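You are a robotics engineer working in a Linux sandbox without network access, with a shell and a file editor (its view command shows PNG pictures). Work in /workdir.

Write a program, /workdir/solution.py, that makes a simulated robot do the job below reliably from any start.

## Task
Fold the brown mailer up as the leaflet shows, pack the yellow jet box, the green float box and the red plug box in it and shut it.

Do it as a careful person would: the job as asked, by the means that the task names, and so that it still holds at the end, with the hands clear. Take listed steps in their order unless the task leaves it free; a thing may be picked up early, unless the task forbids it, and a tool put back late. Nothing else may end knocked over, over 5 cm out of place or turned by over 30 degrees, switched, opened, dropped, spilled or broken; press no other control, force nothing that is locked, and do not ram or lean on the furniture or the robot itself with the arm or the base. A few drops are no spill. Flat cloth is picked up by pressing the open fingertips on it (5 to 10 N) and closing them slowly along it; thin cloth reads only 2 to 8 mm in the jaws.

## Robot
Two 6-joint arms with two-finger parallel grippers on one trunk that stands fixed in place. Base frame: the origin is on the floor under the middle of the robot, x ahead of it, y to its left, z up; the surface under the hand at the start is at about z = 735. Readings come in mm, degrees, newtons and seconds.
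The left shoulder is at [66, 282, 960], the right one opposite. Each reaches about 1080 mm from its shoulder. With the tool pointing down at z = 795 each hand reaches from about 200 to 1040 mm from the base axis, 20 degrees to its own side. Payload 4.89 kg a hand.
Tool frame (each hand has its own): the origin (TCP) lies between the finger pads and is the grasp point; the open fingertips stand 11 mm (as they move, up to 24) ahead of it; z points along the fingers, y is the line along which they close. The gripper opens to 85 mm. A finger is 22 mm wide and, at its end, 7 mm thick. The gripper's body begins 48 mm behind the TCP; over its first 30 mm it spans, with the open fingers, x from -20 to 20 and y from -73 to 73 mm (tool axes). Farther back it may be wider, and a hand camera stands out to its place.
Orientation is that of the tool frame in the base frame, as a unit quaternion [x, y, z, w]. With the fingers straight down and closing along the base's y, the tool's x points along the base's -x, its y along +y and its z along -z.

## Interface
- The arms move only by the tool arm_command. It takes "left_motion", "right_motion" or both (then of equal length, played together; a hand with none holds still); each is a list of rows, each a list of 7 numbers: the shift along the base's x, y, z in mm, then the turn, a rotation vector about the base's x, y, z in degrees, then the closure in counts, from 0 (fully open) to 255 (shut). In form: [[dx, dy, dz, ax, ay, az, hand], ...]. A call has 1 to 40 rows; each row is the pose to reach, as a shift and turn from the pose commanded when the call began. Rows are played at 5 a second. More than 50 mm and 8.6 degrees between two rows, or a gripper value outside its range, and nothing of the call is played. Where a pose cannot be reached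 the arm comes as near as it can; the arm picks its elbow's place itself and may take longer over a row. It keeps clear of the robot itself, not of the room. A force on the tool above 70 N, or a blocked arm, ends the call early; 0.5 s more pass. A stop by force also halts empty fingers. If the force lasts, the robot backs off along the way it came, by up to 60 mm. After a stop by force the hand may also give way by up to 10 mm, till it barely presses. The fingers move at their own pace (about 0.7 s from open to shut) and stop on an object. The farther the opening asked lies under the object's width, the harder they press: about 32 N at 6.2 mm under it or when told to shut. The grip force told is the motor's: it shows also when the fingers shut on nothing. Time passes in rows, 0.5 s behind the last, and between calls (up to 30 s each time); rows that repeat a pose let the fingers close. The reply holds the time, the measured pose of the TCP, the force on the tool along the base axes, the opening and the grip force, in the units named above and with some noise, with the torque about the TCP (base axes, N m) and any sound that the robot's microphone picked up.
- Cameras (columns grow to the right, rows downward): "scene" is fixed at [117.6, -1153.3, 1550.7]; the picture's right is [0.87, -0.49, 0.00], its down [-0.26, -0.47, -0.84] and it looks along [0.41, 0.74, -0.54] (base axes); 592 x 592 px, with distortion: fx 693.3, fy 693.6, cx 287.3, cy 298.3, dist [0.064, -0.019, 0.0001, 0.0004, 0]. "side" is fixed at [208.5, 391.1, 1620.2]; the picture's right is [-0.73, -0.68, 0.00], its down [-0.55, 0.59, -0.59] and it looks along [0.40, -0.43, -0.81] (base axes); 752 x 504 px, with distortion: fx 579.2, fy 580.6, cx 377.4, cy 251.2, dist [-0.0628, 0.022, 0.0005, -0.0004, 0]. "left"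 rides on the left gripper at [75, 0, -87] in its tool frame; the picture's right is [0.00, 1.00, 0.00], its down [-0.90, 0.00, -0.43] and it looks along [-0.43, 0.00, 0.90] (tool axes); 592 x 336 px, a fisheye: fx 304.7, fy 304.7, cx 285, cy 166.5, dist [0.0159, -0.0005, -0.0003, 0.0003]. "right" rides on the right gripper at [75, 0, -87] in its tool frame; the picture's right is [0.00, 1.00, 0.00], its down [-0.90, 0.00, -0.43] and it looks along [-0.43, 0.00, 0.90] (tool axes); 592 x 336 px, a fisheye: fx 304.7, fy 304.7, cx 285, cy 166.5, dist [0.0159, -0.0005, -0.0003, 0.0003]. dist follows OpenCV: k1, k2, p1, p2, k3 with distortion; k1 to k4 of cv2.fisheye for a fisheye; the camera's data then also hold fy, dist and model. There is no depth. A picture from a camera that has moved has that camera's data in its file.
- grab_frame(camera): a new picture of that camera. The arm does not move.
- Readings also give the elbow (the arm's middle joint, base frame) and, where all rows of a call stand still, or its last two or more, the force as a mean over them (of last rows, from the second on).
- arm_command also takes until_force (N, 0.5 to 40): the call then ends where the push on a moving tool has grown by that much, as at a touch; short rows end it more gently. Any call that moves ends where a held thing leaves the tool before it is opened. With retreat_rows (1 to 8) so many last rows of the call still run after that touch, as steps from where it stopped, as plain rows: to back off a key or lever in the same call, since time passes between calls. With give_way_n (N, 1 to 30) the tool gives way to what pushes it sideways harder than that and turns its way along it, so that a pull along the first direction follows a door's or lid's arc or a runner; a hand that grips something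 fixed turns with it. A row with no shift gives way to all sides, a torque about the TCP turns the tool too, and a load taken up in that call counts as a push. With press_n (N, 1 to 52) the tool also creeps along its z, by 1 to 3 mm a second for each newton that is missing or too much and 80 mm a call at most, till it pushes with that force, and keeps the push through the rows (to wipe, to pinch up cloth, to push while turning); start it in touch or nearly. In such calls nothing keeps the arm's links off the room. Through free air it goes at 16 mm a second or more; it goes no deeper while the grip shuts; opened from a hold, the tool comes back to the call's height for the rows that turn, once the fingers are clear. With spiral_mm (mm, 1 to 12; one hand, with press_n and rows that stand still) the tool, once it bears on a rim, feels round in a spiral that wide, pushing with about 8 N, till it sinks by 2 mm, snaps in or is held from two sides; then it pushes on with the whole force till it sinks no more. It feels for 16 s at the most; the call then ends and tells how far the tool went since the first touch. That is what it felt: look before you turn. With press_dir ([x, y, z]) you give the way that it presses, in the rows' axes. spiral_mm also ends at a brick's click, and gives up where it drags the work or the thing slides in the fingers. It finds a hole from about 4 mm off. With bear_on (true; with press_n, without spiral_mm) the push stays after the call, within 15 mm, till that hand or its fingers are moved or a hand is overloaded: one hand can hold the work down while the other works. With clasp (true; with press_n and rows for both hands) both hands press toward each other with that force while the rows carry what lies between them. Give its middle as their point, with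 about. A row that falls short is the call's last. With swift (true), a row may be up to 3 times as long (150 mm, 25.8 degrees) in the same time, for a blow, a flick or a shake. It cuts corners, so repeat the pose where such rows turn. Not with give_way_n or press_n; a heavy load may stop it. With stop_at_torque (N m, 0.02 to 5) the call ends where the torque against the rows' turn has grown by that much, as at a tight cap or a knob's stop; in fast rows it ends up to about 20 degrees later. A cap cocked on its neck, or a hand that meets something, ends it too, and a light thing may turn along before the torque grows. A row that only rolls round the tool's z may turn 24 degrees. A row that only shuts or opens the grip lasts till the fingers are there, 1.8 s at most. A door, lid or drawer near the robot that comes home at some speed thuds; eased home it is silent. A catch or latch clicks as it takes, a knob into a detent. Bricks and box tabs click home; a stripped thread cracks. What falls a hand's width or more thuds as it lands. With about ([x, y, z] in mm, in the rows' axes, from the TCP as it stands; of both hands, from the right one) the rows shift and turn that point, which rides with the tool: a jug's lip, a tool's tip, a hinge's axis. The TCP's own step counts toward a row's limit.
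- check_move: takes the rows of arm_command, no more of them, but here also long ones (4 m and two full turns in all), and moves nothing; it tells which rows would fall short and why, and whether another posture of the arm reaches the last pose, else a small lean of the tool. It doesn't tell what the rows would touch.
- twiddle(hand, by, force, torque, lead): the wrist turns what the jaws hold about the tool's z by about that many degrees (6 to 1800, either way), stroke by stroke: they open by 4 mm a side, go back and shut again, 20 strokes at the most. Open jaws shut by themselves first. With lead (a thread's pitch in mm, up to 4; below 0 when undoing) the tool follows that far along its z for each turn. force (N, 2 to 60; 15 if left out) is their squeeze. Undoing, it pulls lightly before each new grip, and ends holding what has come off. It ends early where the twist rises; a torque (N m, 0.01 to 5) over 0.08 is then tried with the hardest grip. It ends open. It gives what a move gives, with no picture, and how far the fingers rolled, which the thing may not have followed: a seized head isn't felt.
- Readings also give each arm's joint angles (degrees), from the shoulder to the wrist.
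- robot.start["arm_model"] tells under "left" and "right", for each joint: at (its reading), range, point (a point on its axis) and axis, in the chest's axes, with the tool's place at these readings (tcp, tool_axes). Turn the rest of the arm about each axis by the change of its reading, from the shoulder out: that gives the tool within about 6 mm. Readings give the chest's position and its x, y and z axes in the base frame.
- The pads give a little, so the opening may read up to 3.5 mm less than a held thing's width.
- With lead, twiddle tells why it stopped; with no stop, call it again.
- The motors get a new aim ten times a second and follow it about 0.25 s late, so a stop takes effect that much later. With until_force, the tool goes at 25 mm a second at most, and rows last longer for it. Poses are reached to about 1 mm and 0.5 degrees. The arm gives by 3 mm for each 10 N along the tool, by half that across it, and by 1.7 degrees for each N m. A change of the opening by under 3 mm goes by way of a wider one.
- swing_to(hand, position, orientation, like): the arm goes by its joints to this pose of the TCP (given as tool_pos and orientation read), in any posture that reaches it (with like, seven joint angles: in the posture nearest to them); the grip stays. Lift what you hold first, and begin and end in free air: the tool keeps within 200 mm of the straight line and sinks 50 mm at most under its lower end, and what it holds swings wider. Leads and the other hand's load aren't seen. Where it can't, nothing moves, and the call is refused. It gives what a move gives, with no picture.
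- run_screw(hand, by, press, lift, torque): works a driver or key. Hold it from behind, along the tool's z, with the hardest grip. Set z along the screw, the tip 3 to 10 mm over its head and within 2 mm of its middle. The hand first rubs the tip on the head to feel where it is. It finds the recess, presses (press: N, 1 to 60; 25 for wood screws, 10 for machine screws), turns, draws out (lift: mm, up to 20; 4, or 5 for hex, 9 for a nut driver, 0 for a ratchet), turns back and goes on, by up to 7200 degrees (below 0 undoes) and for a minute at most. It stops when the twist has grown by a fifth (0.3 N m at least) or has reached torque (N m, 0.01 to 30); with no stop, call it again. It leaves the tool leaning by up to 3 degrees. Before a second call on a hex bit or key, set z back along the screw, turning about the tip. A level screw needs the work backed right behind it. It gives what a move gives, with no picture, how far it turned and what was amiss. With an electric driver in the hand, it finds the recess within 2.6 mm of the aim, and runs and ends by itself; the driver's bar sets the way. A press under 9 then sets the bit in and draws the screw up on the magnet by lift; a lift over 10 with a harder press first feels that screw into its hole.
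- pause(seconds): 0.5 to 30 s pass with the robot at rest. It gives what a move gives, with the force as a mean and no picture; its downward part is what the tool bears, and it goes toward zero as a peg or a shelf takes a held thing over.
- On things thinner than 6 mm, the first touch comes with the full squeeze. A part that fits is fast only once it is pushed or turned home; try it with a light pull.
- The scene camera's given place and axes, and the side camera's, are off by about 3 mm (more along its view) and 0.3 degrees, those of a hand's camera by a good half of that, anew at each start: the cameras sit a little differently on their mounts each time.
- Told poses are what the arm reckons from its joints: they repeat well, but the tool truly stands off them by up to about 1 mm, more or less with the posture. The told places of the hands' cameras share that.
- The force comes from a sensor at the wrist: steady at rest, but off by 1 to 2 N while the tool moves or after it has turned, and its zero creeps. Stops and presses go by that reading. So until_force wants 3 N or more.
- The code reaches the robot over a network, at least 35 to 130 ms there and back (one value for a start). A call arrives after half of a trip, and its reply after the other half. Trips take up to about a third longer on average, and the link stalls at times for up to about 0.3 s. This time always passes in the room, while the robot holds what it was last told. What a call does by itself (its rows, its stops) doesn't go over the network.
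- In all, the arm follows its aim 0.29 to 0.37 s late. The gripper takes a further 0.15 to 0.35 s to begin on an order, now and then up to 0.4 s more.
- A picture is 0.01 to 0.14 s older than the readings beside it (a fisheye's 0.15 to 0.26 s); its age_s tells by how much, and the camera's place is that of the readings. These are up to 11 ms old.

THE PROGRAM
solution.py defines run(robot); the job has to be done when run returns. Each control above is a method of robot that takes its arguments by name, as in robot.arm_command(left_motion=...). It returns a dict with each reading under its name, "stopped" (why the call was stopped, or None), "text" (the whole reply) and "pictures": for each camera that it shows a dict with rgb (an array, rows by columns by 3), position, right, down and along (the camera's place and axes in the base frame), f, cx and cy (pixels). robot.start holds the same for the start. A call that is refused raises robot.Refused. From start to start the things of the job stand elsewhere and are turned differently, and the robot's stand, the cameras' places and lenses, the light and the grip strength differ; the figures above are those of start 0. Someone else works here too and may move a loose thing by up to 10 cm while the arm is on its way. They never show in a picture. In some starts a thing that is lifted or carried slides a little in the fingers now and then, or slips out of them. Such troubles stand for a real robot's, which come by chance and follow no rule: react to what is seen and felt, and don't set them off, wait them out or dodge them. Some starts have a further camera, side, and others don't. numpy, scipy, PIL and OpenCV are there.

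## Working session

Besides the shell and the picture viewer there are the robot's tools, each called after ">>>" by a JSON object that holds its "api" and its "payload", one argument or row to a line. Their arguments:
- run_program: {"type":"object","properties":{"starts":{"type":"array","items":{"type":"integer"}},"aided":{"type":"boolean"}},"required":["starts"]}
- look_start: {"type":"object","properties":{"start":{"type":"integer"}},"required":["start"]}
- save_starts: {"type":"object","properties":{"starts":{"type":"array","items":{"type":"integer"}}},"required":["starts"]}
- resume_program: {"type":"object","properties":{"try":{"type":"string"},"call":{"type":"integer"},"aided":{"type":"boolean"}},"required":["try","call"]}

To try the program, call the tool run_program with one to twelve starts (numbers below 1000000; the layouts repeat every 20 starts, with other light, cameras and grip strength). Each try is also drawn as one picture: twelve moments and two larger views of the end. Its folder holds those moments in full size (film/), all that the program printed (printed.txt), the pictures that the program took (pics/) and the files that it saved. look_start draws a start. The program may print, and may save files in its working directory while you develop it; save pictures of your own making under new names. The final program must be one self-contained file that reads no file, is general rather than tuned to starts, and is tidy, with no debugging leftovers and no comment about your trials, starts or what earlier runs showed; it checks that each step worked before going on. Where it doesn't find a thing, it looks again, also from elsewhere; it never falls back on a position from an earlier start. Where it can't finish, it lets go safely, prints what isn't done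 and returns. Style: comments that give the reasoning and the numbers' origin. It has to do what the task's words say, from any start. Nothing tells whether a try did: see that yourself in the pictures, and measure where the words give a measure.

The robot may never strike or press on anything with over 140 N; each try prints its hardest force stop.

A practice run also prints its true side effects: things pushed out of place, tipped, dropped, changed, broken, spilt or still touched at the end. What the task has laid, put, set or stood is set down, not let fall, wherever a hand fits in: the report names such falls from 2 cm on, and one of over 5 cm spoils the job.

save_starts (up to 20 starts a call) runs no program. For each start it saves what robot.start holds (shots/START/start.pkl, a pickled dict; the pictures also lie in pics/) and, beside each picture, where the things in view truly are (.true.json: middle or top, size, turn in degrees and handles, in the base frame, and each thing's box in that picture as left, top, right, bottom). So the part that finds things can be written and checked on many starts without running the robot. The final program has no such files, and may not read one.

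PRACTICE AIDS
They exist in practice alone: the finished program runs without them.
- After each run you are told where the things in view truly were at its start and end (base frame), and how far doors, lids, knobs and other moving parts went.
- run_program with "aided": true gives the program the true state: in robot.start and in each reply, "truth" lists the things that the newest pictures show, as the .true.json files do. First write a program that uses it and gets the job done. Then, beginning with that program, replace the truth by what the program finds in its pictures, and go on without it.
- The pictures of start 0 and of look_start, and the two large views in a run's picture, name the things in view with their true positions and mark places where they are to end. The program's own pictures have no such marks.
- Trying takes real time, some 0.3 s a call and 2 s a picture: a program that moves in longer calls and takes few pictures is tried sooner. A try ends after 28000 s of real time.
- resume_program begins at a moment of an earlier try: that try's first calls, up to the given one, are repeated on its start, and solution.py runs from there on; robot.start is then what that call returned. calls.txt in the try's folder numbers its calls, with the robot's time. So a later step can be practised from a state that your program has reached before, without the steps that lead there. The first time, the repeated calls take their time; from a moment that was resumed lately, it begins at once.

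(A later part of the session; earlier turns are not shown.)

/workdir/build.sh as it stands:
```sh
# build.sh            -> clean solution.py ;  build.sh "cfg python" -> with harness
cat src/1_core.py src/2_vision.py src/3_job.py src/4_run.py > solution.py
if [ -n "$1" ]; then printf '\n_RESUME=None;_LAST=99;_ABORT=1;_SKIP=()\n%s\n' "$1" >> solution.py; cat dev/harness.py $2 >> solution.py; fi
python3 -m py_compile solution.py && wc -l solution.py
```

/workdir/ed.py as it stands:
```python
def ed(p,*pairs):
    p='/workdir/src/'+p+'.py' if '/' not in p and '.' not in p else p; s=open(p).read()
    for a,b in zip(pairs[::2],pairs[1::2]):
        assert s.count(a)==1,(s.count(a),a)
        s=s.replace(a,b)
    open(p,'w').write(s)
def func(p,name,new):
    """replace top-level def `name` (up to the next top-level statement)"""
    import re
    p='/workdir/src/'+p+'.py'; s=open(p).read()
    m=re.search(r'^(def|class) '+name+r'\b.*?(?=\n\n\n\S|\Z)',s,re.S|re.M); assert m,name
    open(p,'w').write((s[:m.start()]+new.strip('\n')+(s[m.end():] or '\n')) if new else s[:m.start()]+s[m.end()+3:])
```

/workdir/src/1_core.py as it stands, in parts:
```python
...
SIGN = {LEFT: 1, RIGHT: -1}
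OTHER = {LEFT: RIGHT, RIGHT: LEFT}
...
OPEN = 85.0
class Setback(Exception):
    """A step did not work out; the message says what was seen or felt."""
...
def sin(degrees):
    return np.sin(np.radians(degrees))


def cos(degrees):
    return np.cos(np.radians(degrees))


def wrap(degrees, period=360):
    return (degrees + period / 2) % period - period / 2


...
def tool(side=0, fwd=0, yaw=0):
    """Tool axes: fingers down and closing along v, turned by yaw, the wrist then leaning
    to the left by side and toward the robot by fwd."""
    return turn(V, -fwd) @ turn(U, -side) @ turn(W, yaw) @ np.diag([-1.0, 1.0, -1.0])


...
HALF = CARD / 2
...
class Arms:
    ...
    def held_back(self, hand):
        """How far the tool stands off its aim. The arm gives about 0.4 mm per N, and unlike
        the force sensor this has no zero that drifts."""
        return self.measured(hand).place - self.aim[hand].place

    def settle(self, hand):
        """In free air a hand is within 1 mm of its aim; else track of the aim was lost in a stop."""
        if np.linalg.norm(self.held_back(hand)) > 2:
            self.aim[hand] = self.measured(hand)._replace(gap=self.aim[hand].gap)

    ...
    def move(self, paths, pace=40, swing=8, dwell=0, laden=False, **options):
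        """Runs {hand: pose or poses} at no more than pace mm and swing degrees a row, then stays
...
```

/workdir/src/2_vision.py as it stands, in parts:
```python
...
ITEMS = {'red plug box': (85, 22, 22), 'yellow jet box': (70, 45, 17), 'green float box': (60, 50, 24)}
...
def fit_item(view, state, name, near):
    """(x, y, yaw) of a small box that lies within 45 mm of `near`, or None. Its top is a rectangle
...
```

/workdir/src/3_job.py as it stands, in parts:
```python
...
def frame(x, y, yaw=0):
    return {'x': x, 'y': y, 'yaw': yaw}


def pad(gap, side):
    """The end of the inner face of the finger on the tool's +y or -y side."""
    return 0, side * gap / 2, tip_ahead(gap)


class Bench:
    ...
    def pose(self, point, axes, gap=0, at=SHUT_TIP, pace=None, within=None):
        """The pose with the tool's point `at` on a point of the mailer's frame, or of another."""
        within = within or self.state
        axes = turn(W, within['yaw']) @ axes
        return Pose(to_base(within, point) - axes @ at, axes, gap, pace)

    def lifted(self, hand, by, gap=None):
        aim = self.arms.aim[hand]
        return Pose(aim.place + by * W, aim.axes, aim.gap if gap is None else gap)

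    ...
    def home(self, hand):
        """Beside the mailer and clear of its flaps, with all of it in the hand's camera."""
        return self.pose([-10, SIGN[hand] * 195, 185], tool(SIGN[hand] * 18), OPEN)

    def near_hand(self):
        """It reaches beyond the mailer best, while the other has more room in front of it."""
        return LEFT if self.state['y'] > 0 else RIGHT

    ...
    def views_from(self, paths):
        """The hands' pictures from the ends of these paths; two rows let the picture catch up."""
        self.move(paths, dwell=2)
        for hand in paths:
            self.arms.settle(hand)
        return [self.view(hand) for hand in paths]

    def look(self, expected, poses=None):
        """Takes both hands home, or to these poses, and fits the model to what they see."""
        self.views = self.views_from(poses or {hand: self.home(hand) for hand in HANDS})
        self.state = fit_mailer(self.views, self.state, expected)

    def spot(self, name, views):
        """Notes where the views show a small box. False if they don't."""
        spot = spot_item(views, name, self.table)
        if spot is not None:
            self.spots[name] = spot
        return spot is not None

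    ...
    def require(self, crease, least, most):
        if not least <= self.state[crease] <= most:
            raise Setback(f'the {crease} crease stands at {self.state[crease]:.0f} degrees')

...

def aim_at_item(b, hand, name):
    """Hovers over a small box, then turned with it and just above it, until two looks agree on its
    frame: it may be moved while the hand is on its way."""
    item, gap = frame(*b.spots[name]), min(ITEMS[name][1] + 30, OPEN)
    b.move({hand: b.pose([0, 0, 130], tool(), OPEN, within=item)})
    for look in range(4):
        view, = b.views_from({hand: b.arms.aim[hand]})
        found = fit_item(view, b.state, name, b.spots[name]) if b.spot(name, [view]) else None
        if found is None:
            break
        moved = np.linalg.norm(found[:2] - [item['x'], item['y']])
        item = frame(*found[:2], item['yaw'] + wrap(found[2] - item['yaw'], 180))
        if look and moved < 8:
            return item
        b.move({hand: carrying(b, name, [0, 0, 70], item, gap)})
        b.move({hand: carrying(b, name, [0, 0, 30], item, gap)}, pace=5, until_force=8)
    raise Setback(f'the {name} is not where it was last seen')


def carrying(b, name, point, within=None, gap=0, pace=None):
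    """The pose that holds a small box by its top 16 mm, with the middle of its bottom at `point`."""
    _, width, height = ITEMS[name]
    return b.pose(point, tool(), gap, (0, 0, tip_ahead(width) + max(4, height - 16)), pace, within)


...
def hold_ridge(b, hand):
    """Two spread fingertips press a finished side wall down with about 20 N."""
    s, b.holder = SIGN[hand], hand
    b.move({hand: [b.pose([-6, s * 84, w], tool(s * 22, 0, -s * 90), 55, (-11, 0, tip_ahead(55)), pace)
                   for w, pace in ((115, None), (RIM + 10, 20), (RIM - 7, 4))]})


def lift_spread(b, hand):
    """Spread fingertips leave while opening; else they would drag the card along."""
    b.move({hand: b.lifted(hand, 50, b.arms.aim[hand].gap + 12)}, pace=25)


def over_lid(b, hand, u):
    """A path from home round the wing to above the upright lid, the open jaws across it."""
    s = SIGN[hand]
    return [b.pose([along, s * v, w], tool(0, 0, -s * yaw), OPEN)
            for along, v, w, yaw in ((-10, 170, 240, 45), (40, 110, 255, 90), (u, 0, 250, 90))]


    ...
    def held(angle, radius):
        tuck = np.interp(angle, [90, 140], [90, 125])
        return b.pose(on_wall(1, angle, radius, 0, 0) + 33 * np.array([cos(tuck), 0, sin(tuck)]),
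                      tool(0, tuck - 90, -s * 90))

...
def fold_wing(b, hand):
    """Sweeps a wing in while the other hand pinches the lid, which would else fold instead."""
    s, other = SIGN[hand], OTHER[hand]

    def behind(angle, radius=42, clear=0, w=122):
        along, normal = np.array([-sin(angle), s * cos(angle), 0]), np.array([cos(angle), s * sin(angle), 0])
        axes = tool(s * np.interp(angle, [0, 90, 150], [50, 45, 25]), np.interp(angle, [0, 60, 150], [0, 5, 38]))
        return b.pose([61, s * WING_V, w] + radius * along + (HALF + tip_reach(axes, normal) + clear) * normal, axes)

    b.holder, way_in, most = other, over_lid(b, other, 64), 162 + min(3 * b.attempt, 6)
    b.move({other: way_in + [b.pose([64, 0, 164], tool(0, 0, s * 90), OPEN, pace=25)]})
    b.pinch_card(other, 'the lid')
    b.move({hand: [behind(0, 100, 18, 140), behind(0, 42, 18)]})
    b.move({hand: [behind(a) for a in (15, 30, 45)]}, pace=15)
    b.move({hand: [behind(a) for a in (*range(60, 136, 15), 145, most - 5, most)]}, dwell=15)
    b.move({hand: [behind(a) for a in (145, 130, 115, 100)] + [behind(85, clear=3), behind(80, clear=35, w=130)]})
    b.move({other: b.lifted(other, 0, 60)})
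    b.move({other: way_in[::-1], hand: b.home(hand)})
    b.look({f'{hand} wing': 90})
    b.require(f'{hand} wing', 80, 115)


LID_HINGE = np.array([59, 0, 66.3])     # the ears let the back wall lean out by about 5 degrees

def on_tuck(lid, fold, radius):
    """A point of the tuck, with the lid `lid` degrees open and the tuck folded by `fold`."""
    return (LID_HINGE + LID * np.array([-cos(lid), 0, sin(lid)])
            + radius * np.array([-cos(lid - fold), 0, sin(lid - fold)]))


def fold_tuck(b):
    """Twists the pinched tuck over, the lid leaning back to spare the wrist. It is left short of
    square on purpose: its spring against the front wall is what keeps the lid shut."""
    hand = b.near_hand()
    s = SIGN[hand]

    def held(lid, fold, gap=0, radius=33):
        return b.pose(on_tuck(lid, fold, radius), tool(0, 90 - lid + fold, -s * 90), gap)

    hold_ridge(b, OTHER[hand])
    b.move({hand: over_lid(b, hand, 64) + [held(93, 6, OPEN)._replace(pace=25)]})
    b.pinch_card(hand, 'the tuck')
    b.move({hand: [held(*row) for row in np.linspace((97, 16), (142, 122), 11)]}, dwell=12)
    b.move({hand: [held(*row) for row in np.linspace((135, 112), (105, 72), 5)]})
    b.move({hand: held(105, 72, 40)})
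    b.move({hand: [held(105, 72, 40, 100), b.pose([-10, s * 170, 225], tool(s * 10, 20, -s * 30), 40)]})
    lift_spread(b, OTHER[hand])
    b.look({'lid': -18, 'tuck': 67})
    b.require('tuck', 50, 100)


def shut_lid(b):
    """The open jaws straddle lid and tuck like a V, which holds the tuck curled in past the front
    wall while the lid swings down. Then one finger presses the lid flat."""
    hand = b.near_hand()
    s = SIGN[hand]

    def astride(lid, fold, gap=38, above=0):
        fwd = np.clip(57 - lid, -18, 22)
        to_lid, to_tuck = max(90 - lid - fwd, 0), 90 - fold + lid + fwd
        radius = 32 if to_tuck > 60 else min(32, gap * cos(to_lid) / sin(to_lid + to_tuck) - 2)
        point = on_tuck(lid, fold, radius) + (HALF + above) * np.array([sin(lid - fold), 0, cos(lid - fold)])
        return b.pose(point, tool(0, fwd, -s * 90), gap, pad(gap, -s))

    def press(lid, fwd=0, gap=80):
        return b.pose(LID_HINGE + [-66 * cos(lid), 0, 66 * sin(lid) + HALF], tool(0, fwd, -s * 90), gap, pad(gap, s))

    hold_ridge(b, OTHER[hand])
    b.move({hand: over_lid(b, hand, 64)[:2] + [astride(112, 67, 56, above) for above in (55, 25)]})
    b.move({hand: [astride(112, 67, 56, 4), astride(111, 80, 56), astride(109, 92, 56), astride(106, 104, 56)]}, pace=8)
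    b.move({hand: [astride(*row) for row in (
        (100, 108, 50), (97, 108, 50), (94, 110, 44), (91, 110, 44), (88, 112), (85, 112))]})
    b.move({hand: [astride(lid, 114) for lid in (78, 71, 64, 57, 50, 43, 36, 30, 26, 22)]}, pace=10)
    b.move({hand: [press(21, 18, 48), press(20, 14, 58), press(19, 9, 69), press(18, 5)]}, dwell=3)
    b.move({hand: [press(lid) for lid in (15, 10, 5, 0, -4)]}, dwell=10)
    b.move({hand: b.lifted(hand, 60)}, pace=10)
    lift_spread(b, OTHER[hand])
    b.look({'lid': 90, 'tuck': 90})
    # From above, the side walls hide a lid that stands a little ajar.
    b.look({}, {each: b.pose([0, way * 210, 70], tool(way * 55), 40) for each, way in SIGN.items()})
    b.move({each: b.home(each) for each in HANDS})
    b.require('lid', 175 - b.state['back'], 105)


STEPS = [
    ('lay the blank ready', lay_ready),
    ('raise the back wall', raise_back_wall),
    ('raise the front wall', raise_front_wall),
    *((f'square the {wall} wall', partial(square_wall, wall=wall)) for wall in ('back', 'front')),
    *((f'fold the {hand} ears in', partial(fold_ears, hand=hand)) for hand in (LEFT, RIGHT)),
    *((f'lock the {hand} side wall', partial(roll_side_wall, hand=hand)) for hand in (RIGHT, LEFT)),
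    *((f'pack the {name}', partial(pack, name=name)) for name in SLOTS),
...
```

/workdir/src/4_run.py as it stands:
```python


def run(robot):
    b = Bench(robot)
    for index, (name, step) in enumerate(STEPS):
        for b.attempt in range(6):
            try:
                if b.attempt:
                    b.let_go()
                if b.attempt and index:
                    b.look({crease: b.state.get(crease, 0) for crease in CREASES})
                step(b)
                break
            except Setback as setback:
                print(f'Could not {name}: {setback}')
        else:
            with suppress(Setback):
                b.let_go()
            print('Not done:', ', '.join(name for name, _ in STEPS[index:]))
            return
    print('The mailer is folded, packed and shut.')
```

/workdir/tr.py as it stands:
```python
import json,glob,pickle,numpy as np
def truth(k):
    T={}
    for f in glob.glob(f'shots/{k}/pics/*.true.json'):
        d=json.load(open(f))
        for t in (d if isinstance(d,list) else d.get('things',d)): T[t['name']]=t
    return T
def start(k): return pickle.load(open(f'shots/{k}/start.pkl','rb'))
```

```bash
cd /workdir && python3 - <<'E'
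from ed import *
ed('1_core',"if np.linalg.norm(self.held_back(hand)) > 2:","if np.linalg.norm(self.held_back(hand)) > 1.2:")
func('3_job','aim_at_item','''
def aim_at_item(b, hand, name):
    """Hovers over a small box, then turned with it and just above it, until two looks agree on its
    frame: it may be moved while the hand is on its way."""
    item, gap, low = frame(*b.spots[name]), min(ITEMS[name][1] + 30, OPEN), False
    for _ in range(6):
        view, = b.views_from({hand: b.arms.aim[hand] if low else b.pose([0, 0, 130], tool(), OPEN, within=item)})
        found = fit_item(view, b.state, name, b.spots[name]) if b.spot(name, [view]) else None
        if found is None:
            item, low = frame(*b.spots[name]), False
            continue
        moved = np.linalg.norm(found[:2] - [item['x'], item['y']])
        item = frame(*found[:2], item['yaw'] + wrap(found[2] - item['yaw'], 180))
        if low and moved < 8:
            return item
        b.move({hand: carrying(b, name, [0, 0, 70], item, gap)})
        low = not b.move({hand: carrying(b, name, [0, 0, 30], item, gap)}, pace=5, until_force=8)
    raise Setback(f'the {name} is not where it was last seen')
''')
func('3_job','shut_lid','''
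def shut_lid(b):
    """The open jaws straddle lid and tuck like a V, which holds the tuck curled in past the front
    wall while the lid swings down. Then one finger presses the lid flat."""
    hand, start, tuck = b.near_hand(), lid_open(b), b.state['tuck']
    s = SIGN[hand]

    def astride(down, fold, gap=38, above=0):
        lid = np.interp(down, [0, 76, 90], [start, 36, 22])     # at 36 degrees the tuck nears the rim
        fwd = np.clip(57 - lid, -18, 22)
        to_lid, to_tuck = max(90 - lid - fwd, 0), 90 - fold + lid + fwd
        radius = 32 if to_tuck > 60 else min(32, gap * cos(to_lid) / sin(to_lid + to_tuck) - 2)
        point = on_tuck(lid, fold, radius) + (HALF + above) * np.array([sin(lid - fold), 0, cos(lid - fold)])
        return b.pose(point, tool(0, fwd, -s * 90), gap, pad(gap, -s))

    def press(lid, fwd=0, gap=80):
        return b.pose(LID_HINGE + [-66 * cos(lid), 0, 66 * sin(lid) + HALF], tool(0, fwd, -s * 90), gap, pad(gap, s))

    hold_ridge(b, OTHER[hand])
    b.move({hand: over_lid(b, hand)[:2]})
    if start > 36:
        b.move({hand: [astride(0, tuck, 56, above) for above in (55, 25)]})
        b.move({hand: [astride(0, tuck, 56, 4)]
                + [astride(*row) for row in np.linspace((0, tuck, 56), (6, 104, 56), 4)[1:]]}, pace=8)
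        b.move({hand: [astride(*row) for row in (
            (12, 108, 50), (15, 108, 50), (18, 110, 44), (21, 110, 44), (24, 112), (27, 112))]})
        b.move({hand: [astride(down, 114) for down in (*range(34, 77, 7), 82, 86, 90)]}, pace=10)
        b.move({hand: [press(21, 18, 48), press(20, 14, 58), press(19, 9, 69), press(18, 5)]}, dwell=3)
    else:
        b.move({hand: [press(60), press(40), press(25)]})
    b.move({hand: [press(lid) for lid in (15, 10, 5, 0, -4)]}, dwell=10)
    b.move({hand: b.lifted(hand, 60)}, pace=10)
    lift_spread(b, OTHER[hand])
    b.look({'lid': 90, 'tuck': 90})
    if lid_open(b) < 20:        # from above, the side walls hide a lid that stands a little ajar
        b.look({}, {each: b.pose([0, way * 210, 70], tool(way * 55), 40) for each, way in SIGN.items()})
        b.move({each: b.home(each) for each in HANDS})
    if lid_open(b) > 5:
        raise Setback(f'it stands {lid_open(b):.0f} degrees open')
    b.require('tuck', 78, 125)      # outside the front wall it would stand off at about 67
''')
ed('3_job',"def on_tuck(lid","def lid_open(b):\n    return 180 - b.state['back'] - b.state['lid']\n\n\ndef on_tuck(lid",
"def over_lid(b, hand, u):","def over_lid(b, hand):",
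"""    return [b.pose([along, s * v, w], tool(0, 0, -s * yaw), OPEN)
            for along, v, w, yaw in ((-10, 170, 240, 45), (40, 110, 255, 90), (u, 0, 250, 90))]""",
"""    return [b.pose([u, s * v, w], tool(0, 0, -s * yaw), OPEN)
            for u, v, w, yaw in ((-10, 170, 240, 45), (40, 110, 255, 90), (64, 0, 250, 90))]""",
"over_lid(b, other, 64)","over_lid(b, other)",
"over_lid(b, hand, 64) + [held(93, 6, OPEN)._replace(pace=25)]","over_lid(b, hand) + [held(lid_open(b), b.state['tuck'], OPEN)._replace(pace=25)]")
E
OMP_NUM_THREADS=1 python3 dry2.py '[2,5,18]' | grep -v -e park -e drag; sh build.sh "_ABORT=4"
```

```text
1294 solution.pymultiprocessing.pool.RemoteTraceback: 
"""
Traceback (most recent call last):
  File "/workdir/dry2.py", line 49, in one
    try: step(b)
         ~~~~^^^
  File "<string>", line 1124, in fold_tuck
  File "<string>", line 1105, in lid_open
KeyError: 'lid'
"""

The above exception was the direct cause of the following exception:

Traceback (most recent call last):
  File "/workdir/dry2.py", line 58, in <module>
    for t in Pool(4).imap(one,eval(sys.argv[1])): print(t,flush=True)
             ~~~~~~~~~~~~^^^^^^^^^^^^^^^^^^^^^^^
KeyError: 'lid'
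```

>>> {"api": "run_program", "payload": {
  "starts": [20,23,24,26,28,30,31,32,33,35,37],
  "aided": true
}}

```text
start 20: the program ran to its end; ended at 717 s after 359 calls; force stops 0; side effects: parts mailer left side is still touched; parts mailer left roll is still touched; picture: runs/033_start20/film.png
truly, at the start (base frame, mm): brown mailer middle [636.0, -62.0, 736.0], turned -79.0 degrees; yellow jet box middle [610.0, 318.0, 743.0], turned 139.0 degrees; brown mailer inside top [640.0, -61.0, 738.0], turned -79.0 degrees; green float box middle [765.0, 219.0, 747.0], turned -18.0 degrees; red plug box middle [721.0, -391.0, 746.0], turned 62.0 degrees; brown mailer right front ear middle [572.0, -185.0, 736.0], turned to -0.0 degrees (shut 90.0, open 0.0); brown mailer right inner wall middle [671.0, -251.0, 736.0], turned to 0.0 degrees (shut 90.0, open 0.0); brown mailer right wall top middle [665.0, -216.0, 736.0], turned to 0.0 degrees (shut 90.0, open 0.0); brown mailer right outer wall middle [658.0, -181.0, 736.0], turned to -0.0 degrees (shut 90.0, open 0.0); brown mailer left inner wall middle [601.0, 127.0, 736.0], turned to 0.0 degrees (shut 90.0, open 0.0); brown mailer front wall middle [551.0, -78.0, 736.0], turned to 0.0 degrees (shut 90.0, open 0.0); brown mailer left wall top middle [607.0, 92.0, 736.0], turned to 0.0 degrees (shut 90.0, open 0.0); brown mailer right back ear middle [739.0, -153.0, 736.0], turned to 0.0 degrees (shut 90.0, open 0.0); brown mailer left outer wall middle [614.0, 57.0, 736.0], turned to -0.0 degrees (shut 90.0, open 0.0); brown mailer left front ear middle [532.0, 29.0, 736.0], turned to -0.0 degrees (shut 90.0, open 0.0); brown mailer left back ear middle [700.0, 61.0, 736.0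], turned to 0.0 degrees (shut 90.0, open 0.0)
truly, at the end (base frame, mm): brown mailer middle [615.0, -1.0, 736.0], turned -87.0 degrees; yellow jet box middle [618.0, 17.0, 746.0], turned -177.0 degrees; brown mailer inside top [619.0, -1.0, 738.0], turned -87.0 degrees; green float box middle [618.0, 17.0, 767.0], turned 3.0 degrees; red plug box middle [622.0, -33.0, 749.0], turned 3.0 degrees; brown mailer left wall top middle [610.0, 84.0, 801.0], turned to 92.7 degrees (shut 90.0, open 0.0); brown mailer left outer wall middle [609.0, 87.0, 769.0], turned to 89.6 degrees (shut 90.0, open 0.0); brown mailer left inner wall middle [610.0, 80.0, 769.0], turned to 86.7 degrees (shut 90.0, open 0.0); brown mailer left front ear middle [580.0, 82.0, 768.0], turned to 89.5 degrees (shut 90.0, open 0.0); brown mailer left back ear middle [643.0, 85.0, 770.0], turned to 89.4 degrees (shut 90.0, open 0.0); brown mailer left lid wing middle [668.0, 79.0, 859.0], turned to 90.0 degrees (shut 90.0, open 0.0); brown mailer tuck flap middle [694.0, 3.0, 919.0], turned to 66.7 degrees (shut 90.0, open 0.0); brown mailer front wall middle [561.0, -4.0, 769.0], turned to 90.0 degrees (shut 90.0, open 0.0); brown mailer back wall middle [671.0, 2.0, 769.0], turned to 84.6 degrees (shut 90.0, open 0.0); brown mailer lid middle [694.0, 3.0, 850.0], turned to -16.8 degrees (shut 90.0, open 0.0); brown mailer right lid wing middle [676.0, -75.0, 859.0], turned to 90.4 degrees (shut 90.0, open 0.0)
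truly, parts that move: brown mailer right front ear turns from 90 (shut) to 0 (open) degrees: -0 at the start, -70.5 to 159.3 on the way, 89.5 at the end; brown mailer right inner wall turns from 90 (shut) to 0 (open) degrees: 0 at the start, 0 to 109.7 on the way, 86.3 at the end; brown mailer right wall top turns from 90 (shut) to 0 (open) degrees: 0 at the start, -0.8 to 95.9 on the way, 93.1 at the end; brown mailer right outer wall turns from 90 (shut) to 0 (open) degrees: -0 at the start, -0 to 90.4 on the way, 89.6 at the end; brown mailer left inner wall turns from 90 (shut) to 0 (open) degrees: 0 at the start, 0 to 137.9 on the way, 86.7 at the end; brown mailer front wall turns from 90 (shut) to 0 (open) degrees: 0 at the start, 0 to 160.8 on the way, 90 at the end; brown mailer left wall top turns from 90 (shut) to 0 (open) degrees: 0 at the start, 0 to 93.2 on the way, 92.7 at the end; brown mailer right back ear turns from 90 (shut) to 0 (open) degrees: 0 at the start, -72.7 to 154.9 on the way, 89.4 at the end
Could not lock the right side wall: its tabs did not click
Could not lock the right side wall: its tabs did not click
Could not shut the lid: right hand out of reach, approached as far as the arm can: row 4 (row 4: joint 3 at its end (1 is at the shoulder); short by 10.0 mm and 1.0 degrees)
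Could not shut the lid: right hand out of reach, approached as far as the arm can: row 1 (row 1: joint 3 at its end (1 is at the shoulder); short by 8.0 mm and 0.0 degrees)
Could not shut the lid: right hand out of reach, approached as far as the arm can: row 1 (row 1: joint 3 at its end (1 is at the shoulder); short by 8.0 mm and 0.0 degrees)
Could not shut the lid: right hand out of reach, approached as far as the arm can: row 1 (row 1: joint 3 at its end (1 is at the shoulder); short by 8.0 mm and 0.0 degrees)
Could not shut the lid: right hand out of reach, approached as far as the arm can: row 1 (row 1: joint 3 at its end (1 is at the shoulder); short by 8.0 mm and 0.0 degrees)
Could not shut the lid: right hand out of reach, approached as far as the arm can: row 1 (row 1: joint 3 at its end (1 is at the shoulder); short by 8.0 mm and 0.0 degrees)
Not done: shut the lid

start 23: the program ran to its end; ended at 593 s after 288 calls; force stops 0; side effects: none; picture: runs/033_start23/film.png
truly, at the start (base frame, mm): brown mailer middle [539.0, -72.0, 736.0], turned -78.0 degrees; yellow jet box middle [602.0, 192.0, 743.0], turned 32.0 degrees; brown mailer inside top [543.0, -71.0, 738.0], turned -78.0 degrees; green float box middle [760.0, 122.0, 747.0], turned 25.0 degrees; red plug box middle [495.0, -365.0, 746.0], turned -92.0 degrees; mailer leaflet middle [806.0, -440.0, 868.0], turned -91.0 degrees; brown mailer right inner wall middle [579.0, -259.0, 736.0], turned to 0.0 degrees (shut 90.0, open 0.0); brown mailer right wall top middle [572.0, -225.0, 736.0], turned to 0.0 degrees (shut 90.0, open 0.0); brown mailer right outer wall middle [565.0, -190.0, 736.0], turned to -0.0 degrees (shut 90.0, open 0.0); brown mailer right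 back ear middle [645.0, -160.0, 736.0], turned to 0.0 degrees (shut 90.0, open 0.0); brown mailer left inner wall middle [499.0, 116.0, 736.0], turned to 0.0 degrees (shut 90.0, open 0.0); brown mailer right lid wing middle [728.0, -134.0, 736.0], turned to 0.0 degrees (shut 90.0, open 0.0); brown mailer left wall top middle [506.0, 82.0, 736.0], turned to 0.0 degrees (shut 90.0, open 0.0); brown mailer left back ear middle [600.0, 53.0, 736.0], turned to 0.0 degrees (shut 90.0, open 0.0); brown mailer left lid wing middle [686.0, 63.0, 736.0], turned to 0.0 degrees (shut 90.0, open 0.0); brown mailer right front ear middle [479.0, -196.0, 736.0], turned to -0.0 degrees (shut 90.0, open 0.0)
truly, at the end (base frame, mm): brown mailer middle [531.0, -11.0, 736.0], turned -89.0 degrees; yellow jet box middle [534.0, 6.0, 746.0], turned 1.0 degrees; brown mailer inside top [535.0, -11.0, 738.0], turned -89.0 degrees; green float box middle [533.0, 7.0, 767.0], turned 2.0 degrees; red plug box middle [537.0, -41.0, 749.0], turned -178.0 degrees; brown mailer left wall top middle [529.0, 74.0, 801.0], turned to 92.8 degrees (shut 90.0, open 0.0); brown mailer right wall top middle [533.0, -96.0, 801.0], turned to 92.7 degrees (shut 90.0, open 0.0); brown mailer left outer wall middle [529.0, 77.0, 769.0], turned to 89.6 degrees (shut 90.0, open 0.0); brown mailer right outer wall middle [533.0, -100.0, 769.0], turned to 89.6 degrees (shut 90.0, open 0.0); brown mailer left lid wing middle [532.0, 66.0, 775.0], turned to 89.4 degrees (shut 90.0, open 0.0); brown mailer right lid wing middle [536.0, -88.0, 775.0], turned to 91.2 degrees (shut 90.0, open 0.0); brown mailer left inner wall middle [529.0, 70.0, 769.0], turned to 86.6 degrees (shut 90.0, open 0.0); brown mailer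 left front ear middle [498.0, 73.0, 768.0], turned to 89.5 degrees (shut 90.0, open 0.0); brown mailer right inner wall middle [533.0, -92.0, 769.0], turned to 86.7 degrees (shut 90.0, open 0.0); brown mailer right front ear middle [503.0, -97.0, 768.0], turned to 89.5 degrees (shut 90.0, open 0.0); brown mailer left back ear middle [559.0, 75.0, 768.0], turned to 89.5 degrees (shut 90.0, open 0.0)
truly, parts that move: brown mailer right inner wall turns from 90 (shut) to 0 (open) degrees: 0 at the start, 0 to 130.3 on the way, 86.7 at the end; brown mailer right wall top turns from 90 (shut) to 0 (open) degrees: 0 at the start, -1 to 93.2 on the way, 92.7 at the end; brown mailer right outer wall turns from 90 (shut) to 0 (open) degrees: -0 at the start, -0 to 90.4 on the way, 89.6 at the end; brown mailer right back ear turns from 90 (shut) to 0 (open) degrees: 0 at the start, -73.8 to 154.6 on the way, 89.5 at the end; brown mailer left inner wall turns from 90 (shut) to 0 (open) degrees: 0 at the start, 0 to 130.8 on the way, 86.6 at the end; brown mailer right lid wing turns from 90 (shut) to 0 (open) degrees: 0 at the start, 0 to 161 on the way, 91.2 at the end; brown mailer left wall top turns from 90 (shut) to 0 (open) degrees: 0 at the start, 0 to 93 on the way, 92.8 at the end; brown mailer left back ear turns from 90 (shut) to 0 (open) degrees: 0 at the start, -73.8 to 154.7 on the way, 89.5 at the end
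The mailer is folded, packed and shut.

start 24: the program ran to its end; ended at 632 s after 314 calls; force stops 0; side effects: none; picture: runs/033_start24/film.png
truly, at the start (base frame, mm): brown mailer middle [562.0, -25.0, 736.0], turned -94.0 degrees; yellow jet box middle [810.0, 238.0, 743.0], turned -166.0 degrees; brown mailer inside top [566.0, -25.0, 738.0], turned -94.0 degrees; green float box middle [646.0, 344.0, 747.0], turned 105.0 degrees; red plug box middle [647.0, -238.0, 746.0], turned 112.0 degrees; brown mailer left inner wall middle [576.0, 166.0, 736.0], turned to 0.0 degrees (shut 90.0, open 0.0); brown mailer left wall top middle [573.0, 131.0, 736.0], turned to 0.0 degrees (shut 90.0, open 0.0); brown mailer left outer wall middle [571.0, 96.0, 736.0], turned to -0.0 degrees (shut 90.0, open 0.0); brown mailer left front ear middle [485.0, 90.0, 736.0], turned to -0.0 degrees (shut 90.0, open 0.0); mailer leaflet middle [877.0, -388.0, 868.0], turned -94.0 degrees; brown mailer left back ear middle [655.0, 77.0, 736.0], turned to 0.0 degrees (shut 90.0, open 0.0); brown mailer right inner wall middle [547.0, -217.0, 736.0], turned to 0.0 degrees (shut 90.0, open 0.0); brown mailer right wall top middle [550.0, -182.0, 736.0], turned to 0.0 degrees (shut 90.0, open 0.0); brown mailer right back ear middle [638.0, -140.0, 736.0], turned to 0.0 degrees (shut 90.0, open 0.0); brown mailer right lid wing middle [725.0, -139.0, 736.0], turned to 0.0 degrees (shut 90.0, open 0.0); brown mailer right outer wall middle [553.0, -146.0, 736.0], turned to -0.0 degrees (shut 90.0, open 0.0)
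truly, at the end (base frame, mm): brown mailer middle [565.0, 54.0, 736.0], turned -87.0 degrees; yellow jet box middle [568.0, 72.0, 746.0], turned -177.0 degrees; brown mailer inside top [569.0, 54.0, 738.0], turned -87.0 degrees; green float box middle [567.0, 72.0, 767.0], turned -178.0 degrees; red plug box middle [568.0, 27.0, 749.0], turned -177.0 degrees; brown mailer right wall top middle [569.0, -31.0, 801.0], turned to 92.4 degrees (shut 90.0, open 0.0); brown mailer left wall top middle [561.0, 139.0, 801.0], turned to 91.2 degrees (shut 90.0, open 0.0); brown mailer right outer wall middle [569.0, -35.0, 769.0], turned to 89.6 degrees (shut 90.0, open 0.0); brown mailer left outer wall middle [561.0, 142.0, 769.0], turned to 89.6 degrees (shut 90.0, open 0.0); brown mailer right lid wing middle [572.0, -23.0, 775.0], turned to 91.3 degrees (shut 90.0, open 0.0); brown mailer left lid wing middle [565.0, 131.0, 775.0], turned to 89.1 degrees (shut 90.0, open 0.0); brown mailer right front ear middle [539.0, -33.0, 768.0], turned to 89.5 degrees (shut 90.0, open 0.0); brown mailer right inner wall middle [569.0, -28.0, 769.0], turned to 87.0 degrees (shut 90.0, open 0.0); brown mailer left inner wall middle [561.0, 135.0, 769.0], turned to 88.2 degrees (shut 90.0, open 0.0); brown mailer left front ear middle [531.0, 137.0, 768.0], turned to 89.5 degrees (shut 90.0, open 0.0); brown mailer right back ear middle [599.0, -30.0, 768.0], turned to 89.5 degrees (shut 90.0, open 0.0)
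truly, parts that move: brown mailer left inner wall turns from 90 (shut) to 0 (open) degrees: 0 at the start, 0 to 101 on the way, 88.2 at the end; brown mailer left wall top turns from 90 (shut) to 0 (open) degrees: 0 at the start, -0.8 to 96.3 on the way, 91.2 at the end; brown mailer left outer wall turns from 90 (shut) to 0 (open) degrees: -0 at the start, -0 to 90.4 on the way, 89.6 at the end; brown mailer left front ear turns from 90 (shut) to 0 (open) degrees: -0 at the start, -68.9 to 159.4 on the way, 89.5 at the end; brown mailer left back ear turns from 90 (shut) to 0 (open) degrees: 0 at the start, -72.7 to 151.6 on the way, 89.5 at the end; brown mailer right inner wall turns from 90 (shut) to 0 (open) degrees: 0 at the start, 0 to 136.3 on the way, 87 at the end; brown mailer right wall top turns from 90 (shut) to 0 (open) degrees: 0 at the start, -0.9 to 93.2 on the way, 92.4 at the end; brown mailer right back ear turns from 90 (shut) to 0 (open) degrees: 0 at the start, -72.7 to 155.9 on the way, 89.5 at the end
The mailer is folded, packed and shut.

start 26: the program ran to its end; ended at 568 s after 287 calls; force stops 0; side effects: none; picture: runs/033_start26/film.png
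truly, at the start (base frame, mm): brown mailer middle [528.0, -129.0, 736.0], turned -84.0 degrees; yellow jet box middle [597.0, 257.0, 743.0], turned -41.0 degrees; brown mailer inside top [532.0, -129.0, 738.0], turned -84.0 degrees; green float box middle [685.0, 160.0, 747.0], turned -88.0 degrees; red plug box middle [443.0, -527.0, 746.0], turned -32.0 degrees; mailer leaflet middle [735.0, -465.0, 868.0], turned -85.0 degrees; brown mailer left inner wall middle [508.0, 62.0, 736.0], turned to 0.0 degrees (shut 90.0, open 0.0); brown mailer left wall top middle [511.0, 27.0, 736.0], turned to 0.0 degrees (shut 90.0, open 0.0); brown mailer left outer wall middle [515.0, -9.0, 736.0], turned to -0.0 degrees (shut 90.0, open 0.0); brown mailer left back ear middle [601.0, -12.0, 736.0], turned to 0.0 degrees (shut 90.0, open 0.0); brown mailer right inner wall middle [548.0, -320.0, 736.0], turned to 0.0 degrees (shut 90.0, open 0.0); brown mailer right wall top middle [544.0, -285.0, 736.0], turned to 0.0 degrees (shut 90.0, open 0.0); brown mailer left lid wing middle [688.0, -11.0, 736.0], turned to 0.0 degrees (shut 90.0, open 0.0); brown mailer left front ear middle [432.0, -30.0, 736.0], turned to -0.0 degrees (shut 90.0, open 0.0); brown mailer right outer wall middle [541.0, -250.0, 736.0], turned to -0.0 degrees (shut 90.0, open 0.0); brown mailer right back ear middle [624.0, -229.0, 736.0], turned to 0.0 degrees (shut 90.0, open 0.0)
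truly, at the end (base frame, mm): brown mailer middle [483.0, -31.0, 736.0], turned -90.0 degrees; yellow jet box middle [485.0, -15.0, 746.0], turned 0.0 degrees; brown mailer inside top [487.0, -31.0, 738.0], turned -90.0 degrees; green float box middle [485.0, -15.0, 767.0], turned 0.0 degrees; red plug box middle [486.0, -62.0, 749.0], turned 0.0 degrees; brown mailer left wall top middle [483.0, 54.0, 801.0], turned to 93.0 degrees (shut 90.0, open 0.0); brown mailer right wall top middle [483.0, -116.0, 801.0], turned to 90.6 degrees (shut 90.0, open 0.0); brown mailer left outer wall middle [483.0, 57.0, 769.0], turned to 89.6 degrees (shut 90.0, open 0.0); brown mailer left lid wing middle [485.0, 45.0, 775.0], turned to 91.4 degrees (shut 90.0, open 0.0); brown mailer right outer wall middle [483.0, -120.0, 769.0], turned to 89.6 degrees (shut 90.0, open 0.0); brown mailer left front ear middle [453.0, 54.0, 768.0], turned to 89.5 degrees (shut 90.0, open 0.0); brown mailer right lid wing middle [485.0, -108.0, 775.0], turned to 89.6 degrees (shut 90.0, open 0.0); brown mailer left inner wall middle [483.0, 50.0, 769.0], turned to 86.4 degrees (shut 90.0, open 0.0); brown mailer right inner wall middle [483.0, -112.0, 769.0], turned to 88.8 degrees (shut 90.0, open 0.0); brown mailer right front ear middle [453.0, -116.0, 768.0], turned to 89.5 degrees (shut 90.0, open 0.0); brown mailer left back ear middle [513.0, 54.0, 767.0], turned to 89.5 degrees (shut 90.0, open 0.0)
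truly, parts that move: brown mailer left inner wall turns from 90 (shut) to 0 (open) degrees: 0 at the start, 0 to 131.7 on the way, 86.4 at the end; brown mailer left wall top turns from 90 (shut) to 0 (open) degrees: 0 at the start, 0 to 93.5 on the way, 93 at the end; brown mailer left outer wall turns from 90 (shut) to 0 (open) degrees: -0 at the start, -0 to 90.4 on the way, 89.6 at the end; brown mailer left back ear turns from 90 (shut) to 0 (open) degrees: 0 at the start, -72.5 to 155.6 on the way, 89.5 at the end; brown mailer right inner wall turns from 90 (shut) to 0 (open) degrees: 0 at the start, 0 to 108.7 on the way, 88.8 at the end; brown mailer right wall top turns from 90 (shut) to 0 (open) degrees: 0 at the start, -0.9 to 94.1 on the way, 90.6 at the end; brown mailer left lid wing turns from 90 (shut) to 0 (open) degrees: 0 at the start, 0 to 161.9 on the way, 91.4 at the end; brown mailer left front ear turns from 90 (shut) to 0 (open) degrees: -0 at the start, -72.7 to 157.3 on the way, 89.5 at the end
The mailer is folded, packed and shut.

start 28: the program ran to its end; ended at 551 s after 274 calls; force stops 0; side effects: none; picture: runs/033_start28/film.png
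truly, at the start (base frame, mm): brown mailer middle [613.0, -106.0, 736.0], turned -86.0 degrees; yellow jet box middle [626.0, 184.0, 743.0], turned -65.0 degrees; brown mailer inside top [616.0, -106.0, 738.0], turned -86.0 degrees; green float box middle [832.0, 306.0, 747.0], turned 103.0 degrees; red plug box middle [571.0, -452.0, 746.0], turned 82.0 degrees; brown mailer right inner wall middle [625.0, -298.0, 736.0], turned to 0.0 degrees (shut 90.0, open 0.0); brown mailer right wall top middle [623.0, -263.0, 736.0], turned to 0.0 degrees (shut 90.0, open 0.0); brown mailer right outer wall middle [620.0, -227.0, 736.0], turned to -0.0 degrees (shut 90.0, open 0.0); brown mailer right front ear middle [535.0, -221.0, 736.0], turned to -0.0 degrees (shut 90.0, open 0.0); brown mailer right back ear middle [705.0, -209.0, 736.0], turned to 0.0 degrees (shut 90.0, open 0.0); brown mailer front wall middle [527.0, -112.0, 736.0], turned to 0.0 degrees (shut 90.0, open 0.0); mailer leaflet middle [854.0, -480.0, 868.0], turned -93.0 degrees; brown mailer right lid wing middle [790.0, -196.0, 736.0], turned to 0.0 degrees (shut 90.0, open 0.0); brown mailer back wall middle [699.0, -101.0, 736.0], turned to -0.0 degrees (shut 90.0, open 0.0); brown mailer left inner wall middle [600.0, 85.0, 736.0], turned to 0.0 degrees (shut 90.0, open 0.0); brown mailer left wall top middle [602.0, 50.0, 736.0], turned to 0.0 degrees (shut 90.0, open 0.0)
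truly, at the end (base frame, mm): brown mailer middle [570.0, -51.0, 736.0], turned -89.0 degrees; yellow jet box middle [571.0, -33.0, 746.0], turned 2.0 degrees; brown mailer inside top [574.0, -51.0, 738.0], turned -89.0 degrees; green float box middle [572.0, -33.0, 767.0], turned -179.0 degrees; red plug box middle [573.0, -77.0, 749.0], turned 1.0 degrees; brown mailer left wall top middle [568.0, 34.0, 801.0], turned to 92.3 degrees (shut 90.0, open 0.0); brown mailer right wall top middle [571.0, -136.0, 801.0], turned to 90.5 degrees (shut 90.0, open 0.0); brown mailer left outer wall middle [568.0, 38.0, 769.0], turned to 89.6 degrees (shut 90.0, open 0.0); brown mailer left lid wing middle [571.0, 26.0, 775.0], turned to 89.7 degrees (shut 90.0, open 0.0); brown mailer right outer wall middle [571.0, -139.0, 769.0], turned to 89.6 degrees (shut 90.0, open 0.0); brown mailer right lid wing middle [573.0, -128.0, 775.0], turned to 90.1 degrees (shut 90.0, open 0.0); brown mailer left front ear middle [538.0, 34.0, 768.0], turned to 89.5 degrees (shut 90.0, open 0.0); brown mailer left inner wall middle [568.0, 31.0, 769.0], turned to 87.0 degrees (shut 90.0, open 0.0); brown mailer right inner wall middle [571.0, -132.0, 769.0], turned to 88.9 degrees (shut 90.0, open 0.0); brown mailer right front ear middle [541.0, -136.0, 768.0], turned to 89.5 degrees (shut 90.0, open 0.0); brown mailer left back ear middle [598.0, 35.0, 768.0], turned to 89.5 degrees (shut 90.0, open 0.0)
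truly, parts that move: brown mailer right inner wall turns from 90 (shut) to 0 (open) degrees: 0 at the start, 0 to 125.3 on the way, 88.9 at the end; brown mailer right wall top turns from 90 (shut) to 0 (open) degrees: 0 at the start, -1 to 90.8 on the way, 90.5 at the end; brown mailer right outer wall turns from 90 (shut) to 0 (open) degrees: -0 at the start, -0 to 90.4 on the way, 89.6 at the end; brown mailer right front ear turns from 90 (shut) to 0 (open) degrees: -0 at the start, -70.9 to 160.2 on the way, 89.5 at the end; brown mailer right back ear turns from 90 (shut) to 0 (open) degrees: 0 at the start, -71.1 to 153.7 on the way, 89.5 at the end; brown mailer front wall turns from 90 (shut) to 0 (open) degrees: 0 at the start, 0 to 160.9 on the way, 89.8 at the end; brown mailer right lid wing turns from 90 (shut) to 0 (open) degrees: 0 at the start, 0 to 159.6 on the way, 90.1 at the end; brown mailer back wall turns from 90 (shut) to 0 (open) degrees: -0 at the start, -0 to 160.9 on the way, 90.1 at the end
The mailer is folded, packed and shut.

start 30: the program ran to its end; ended at 609 s after 306 calls; force stops 0; side effects: none; picture: runs/033_start30/film.png
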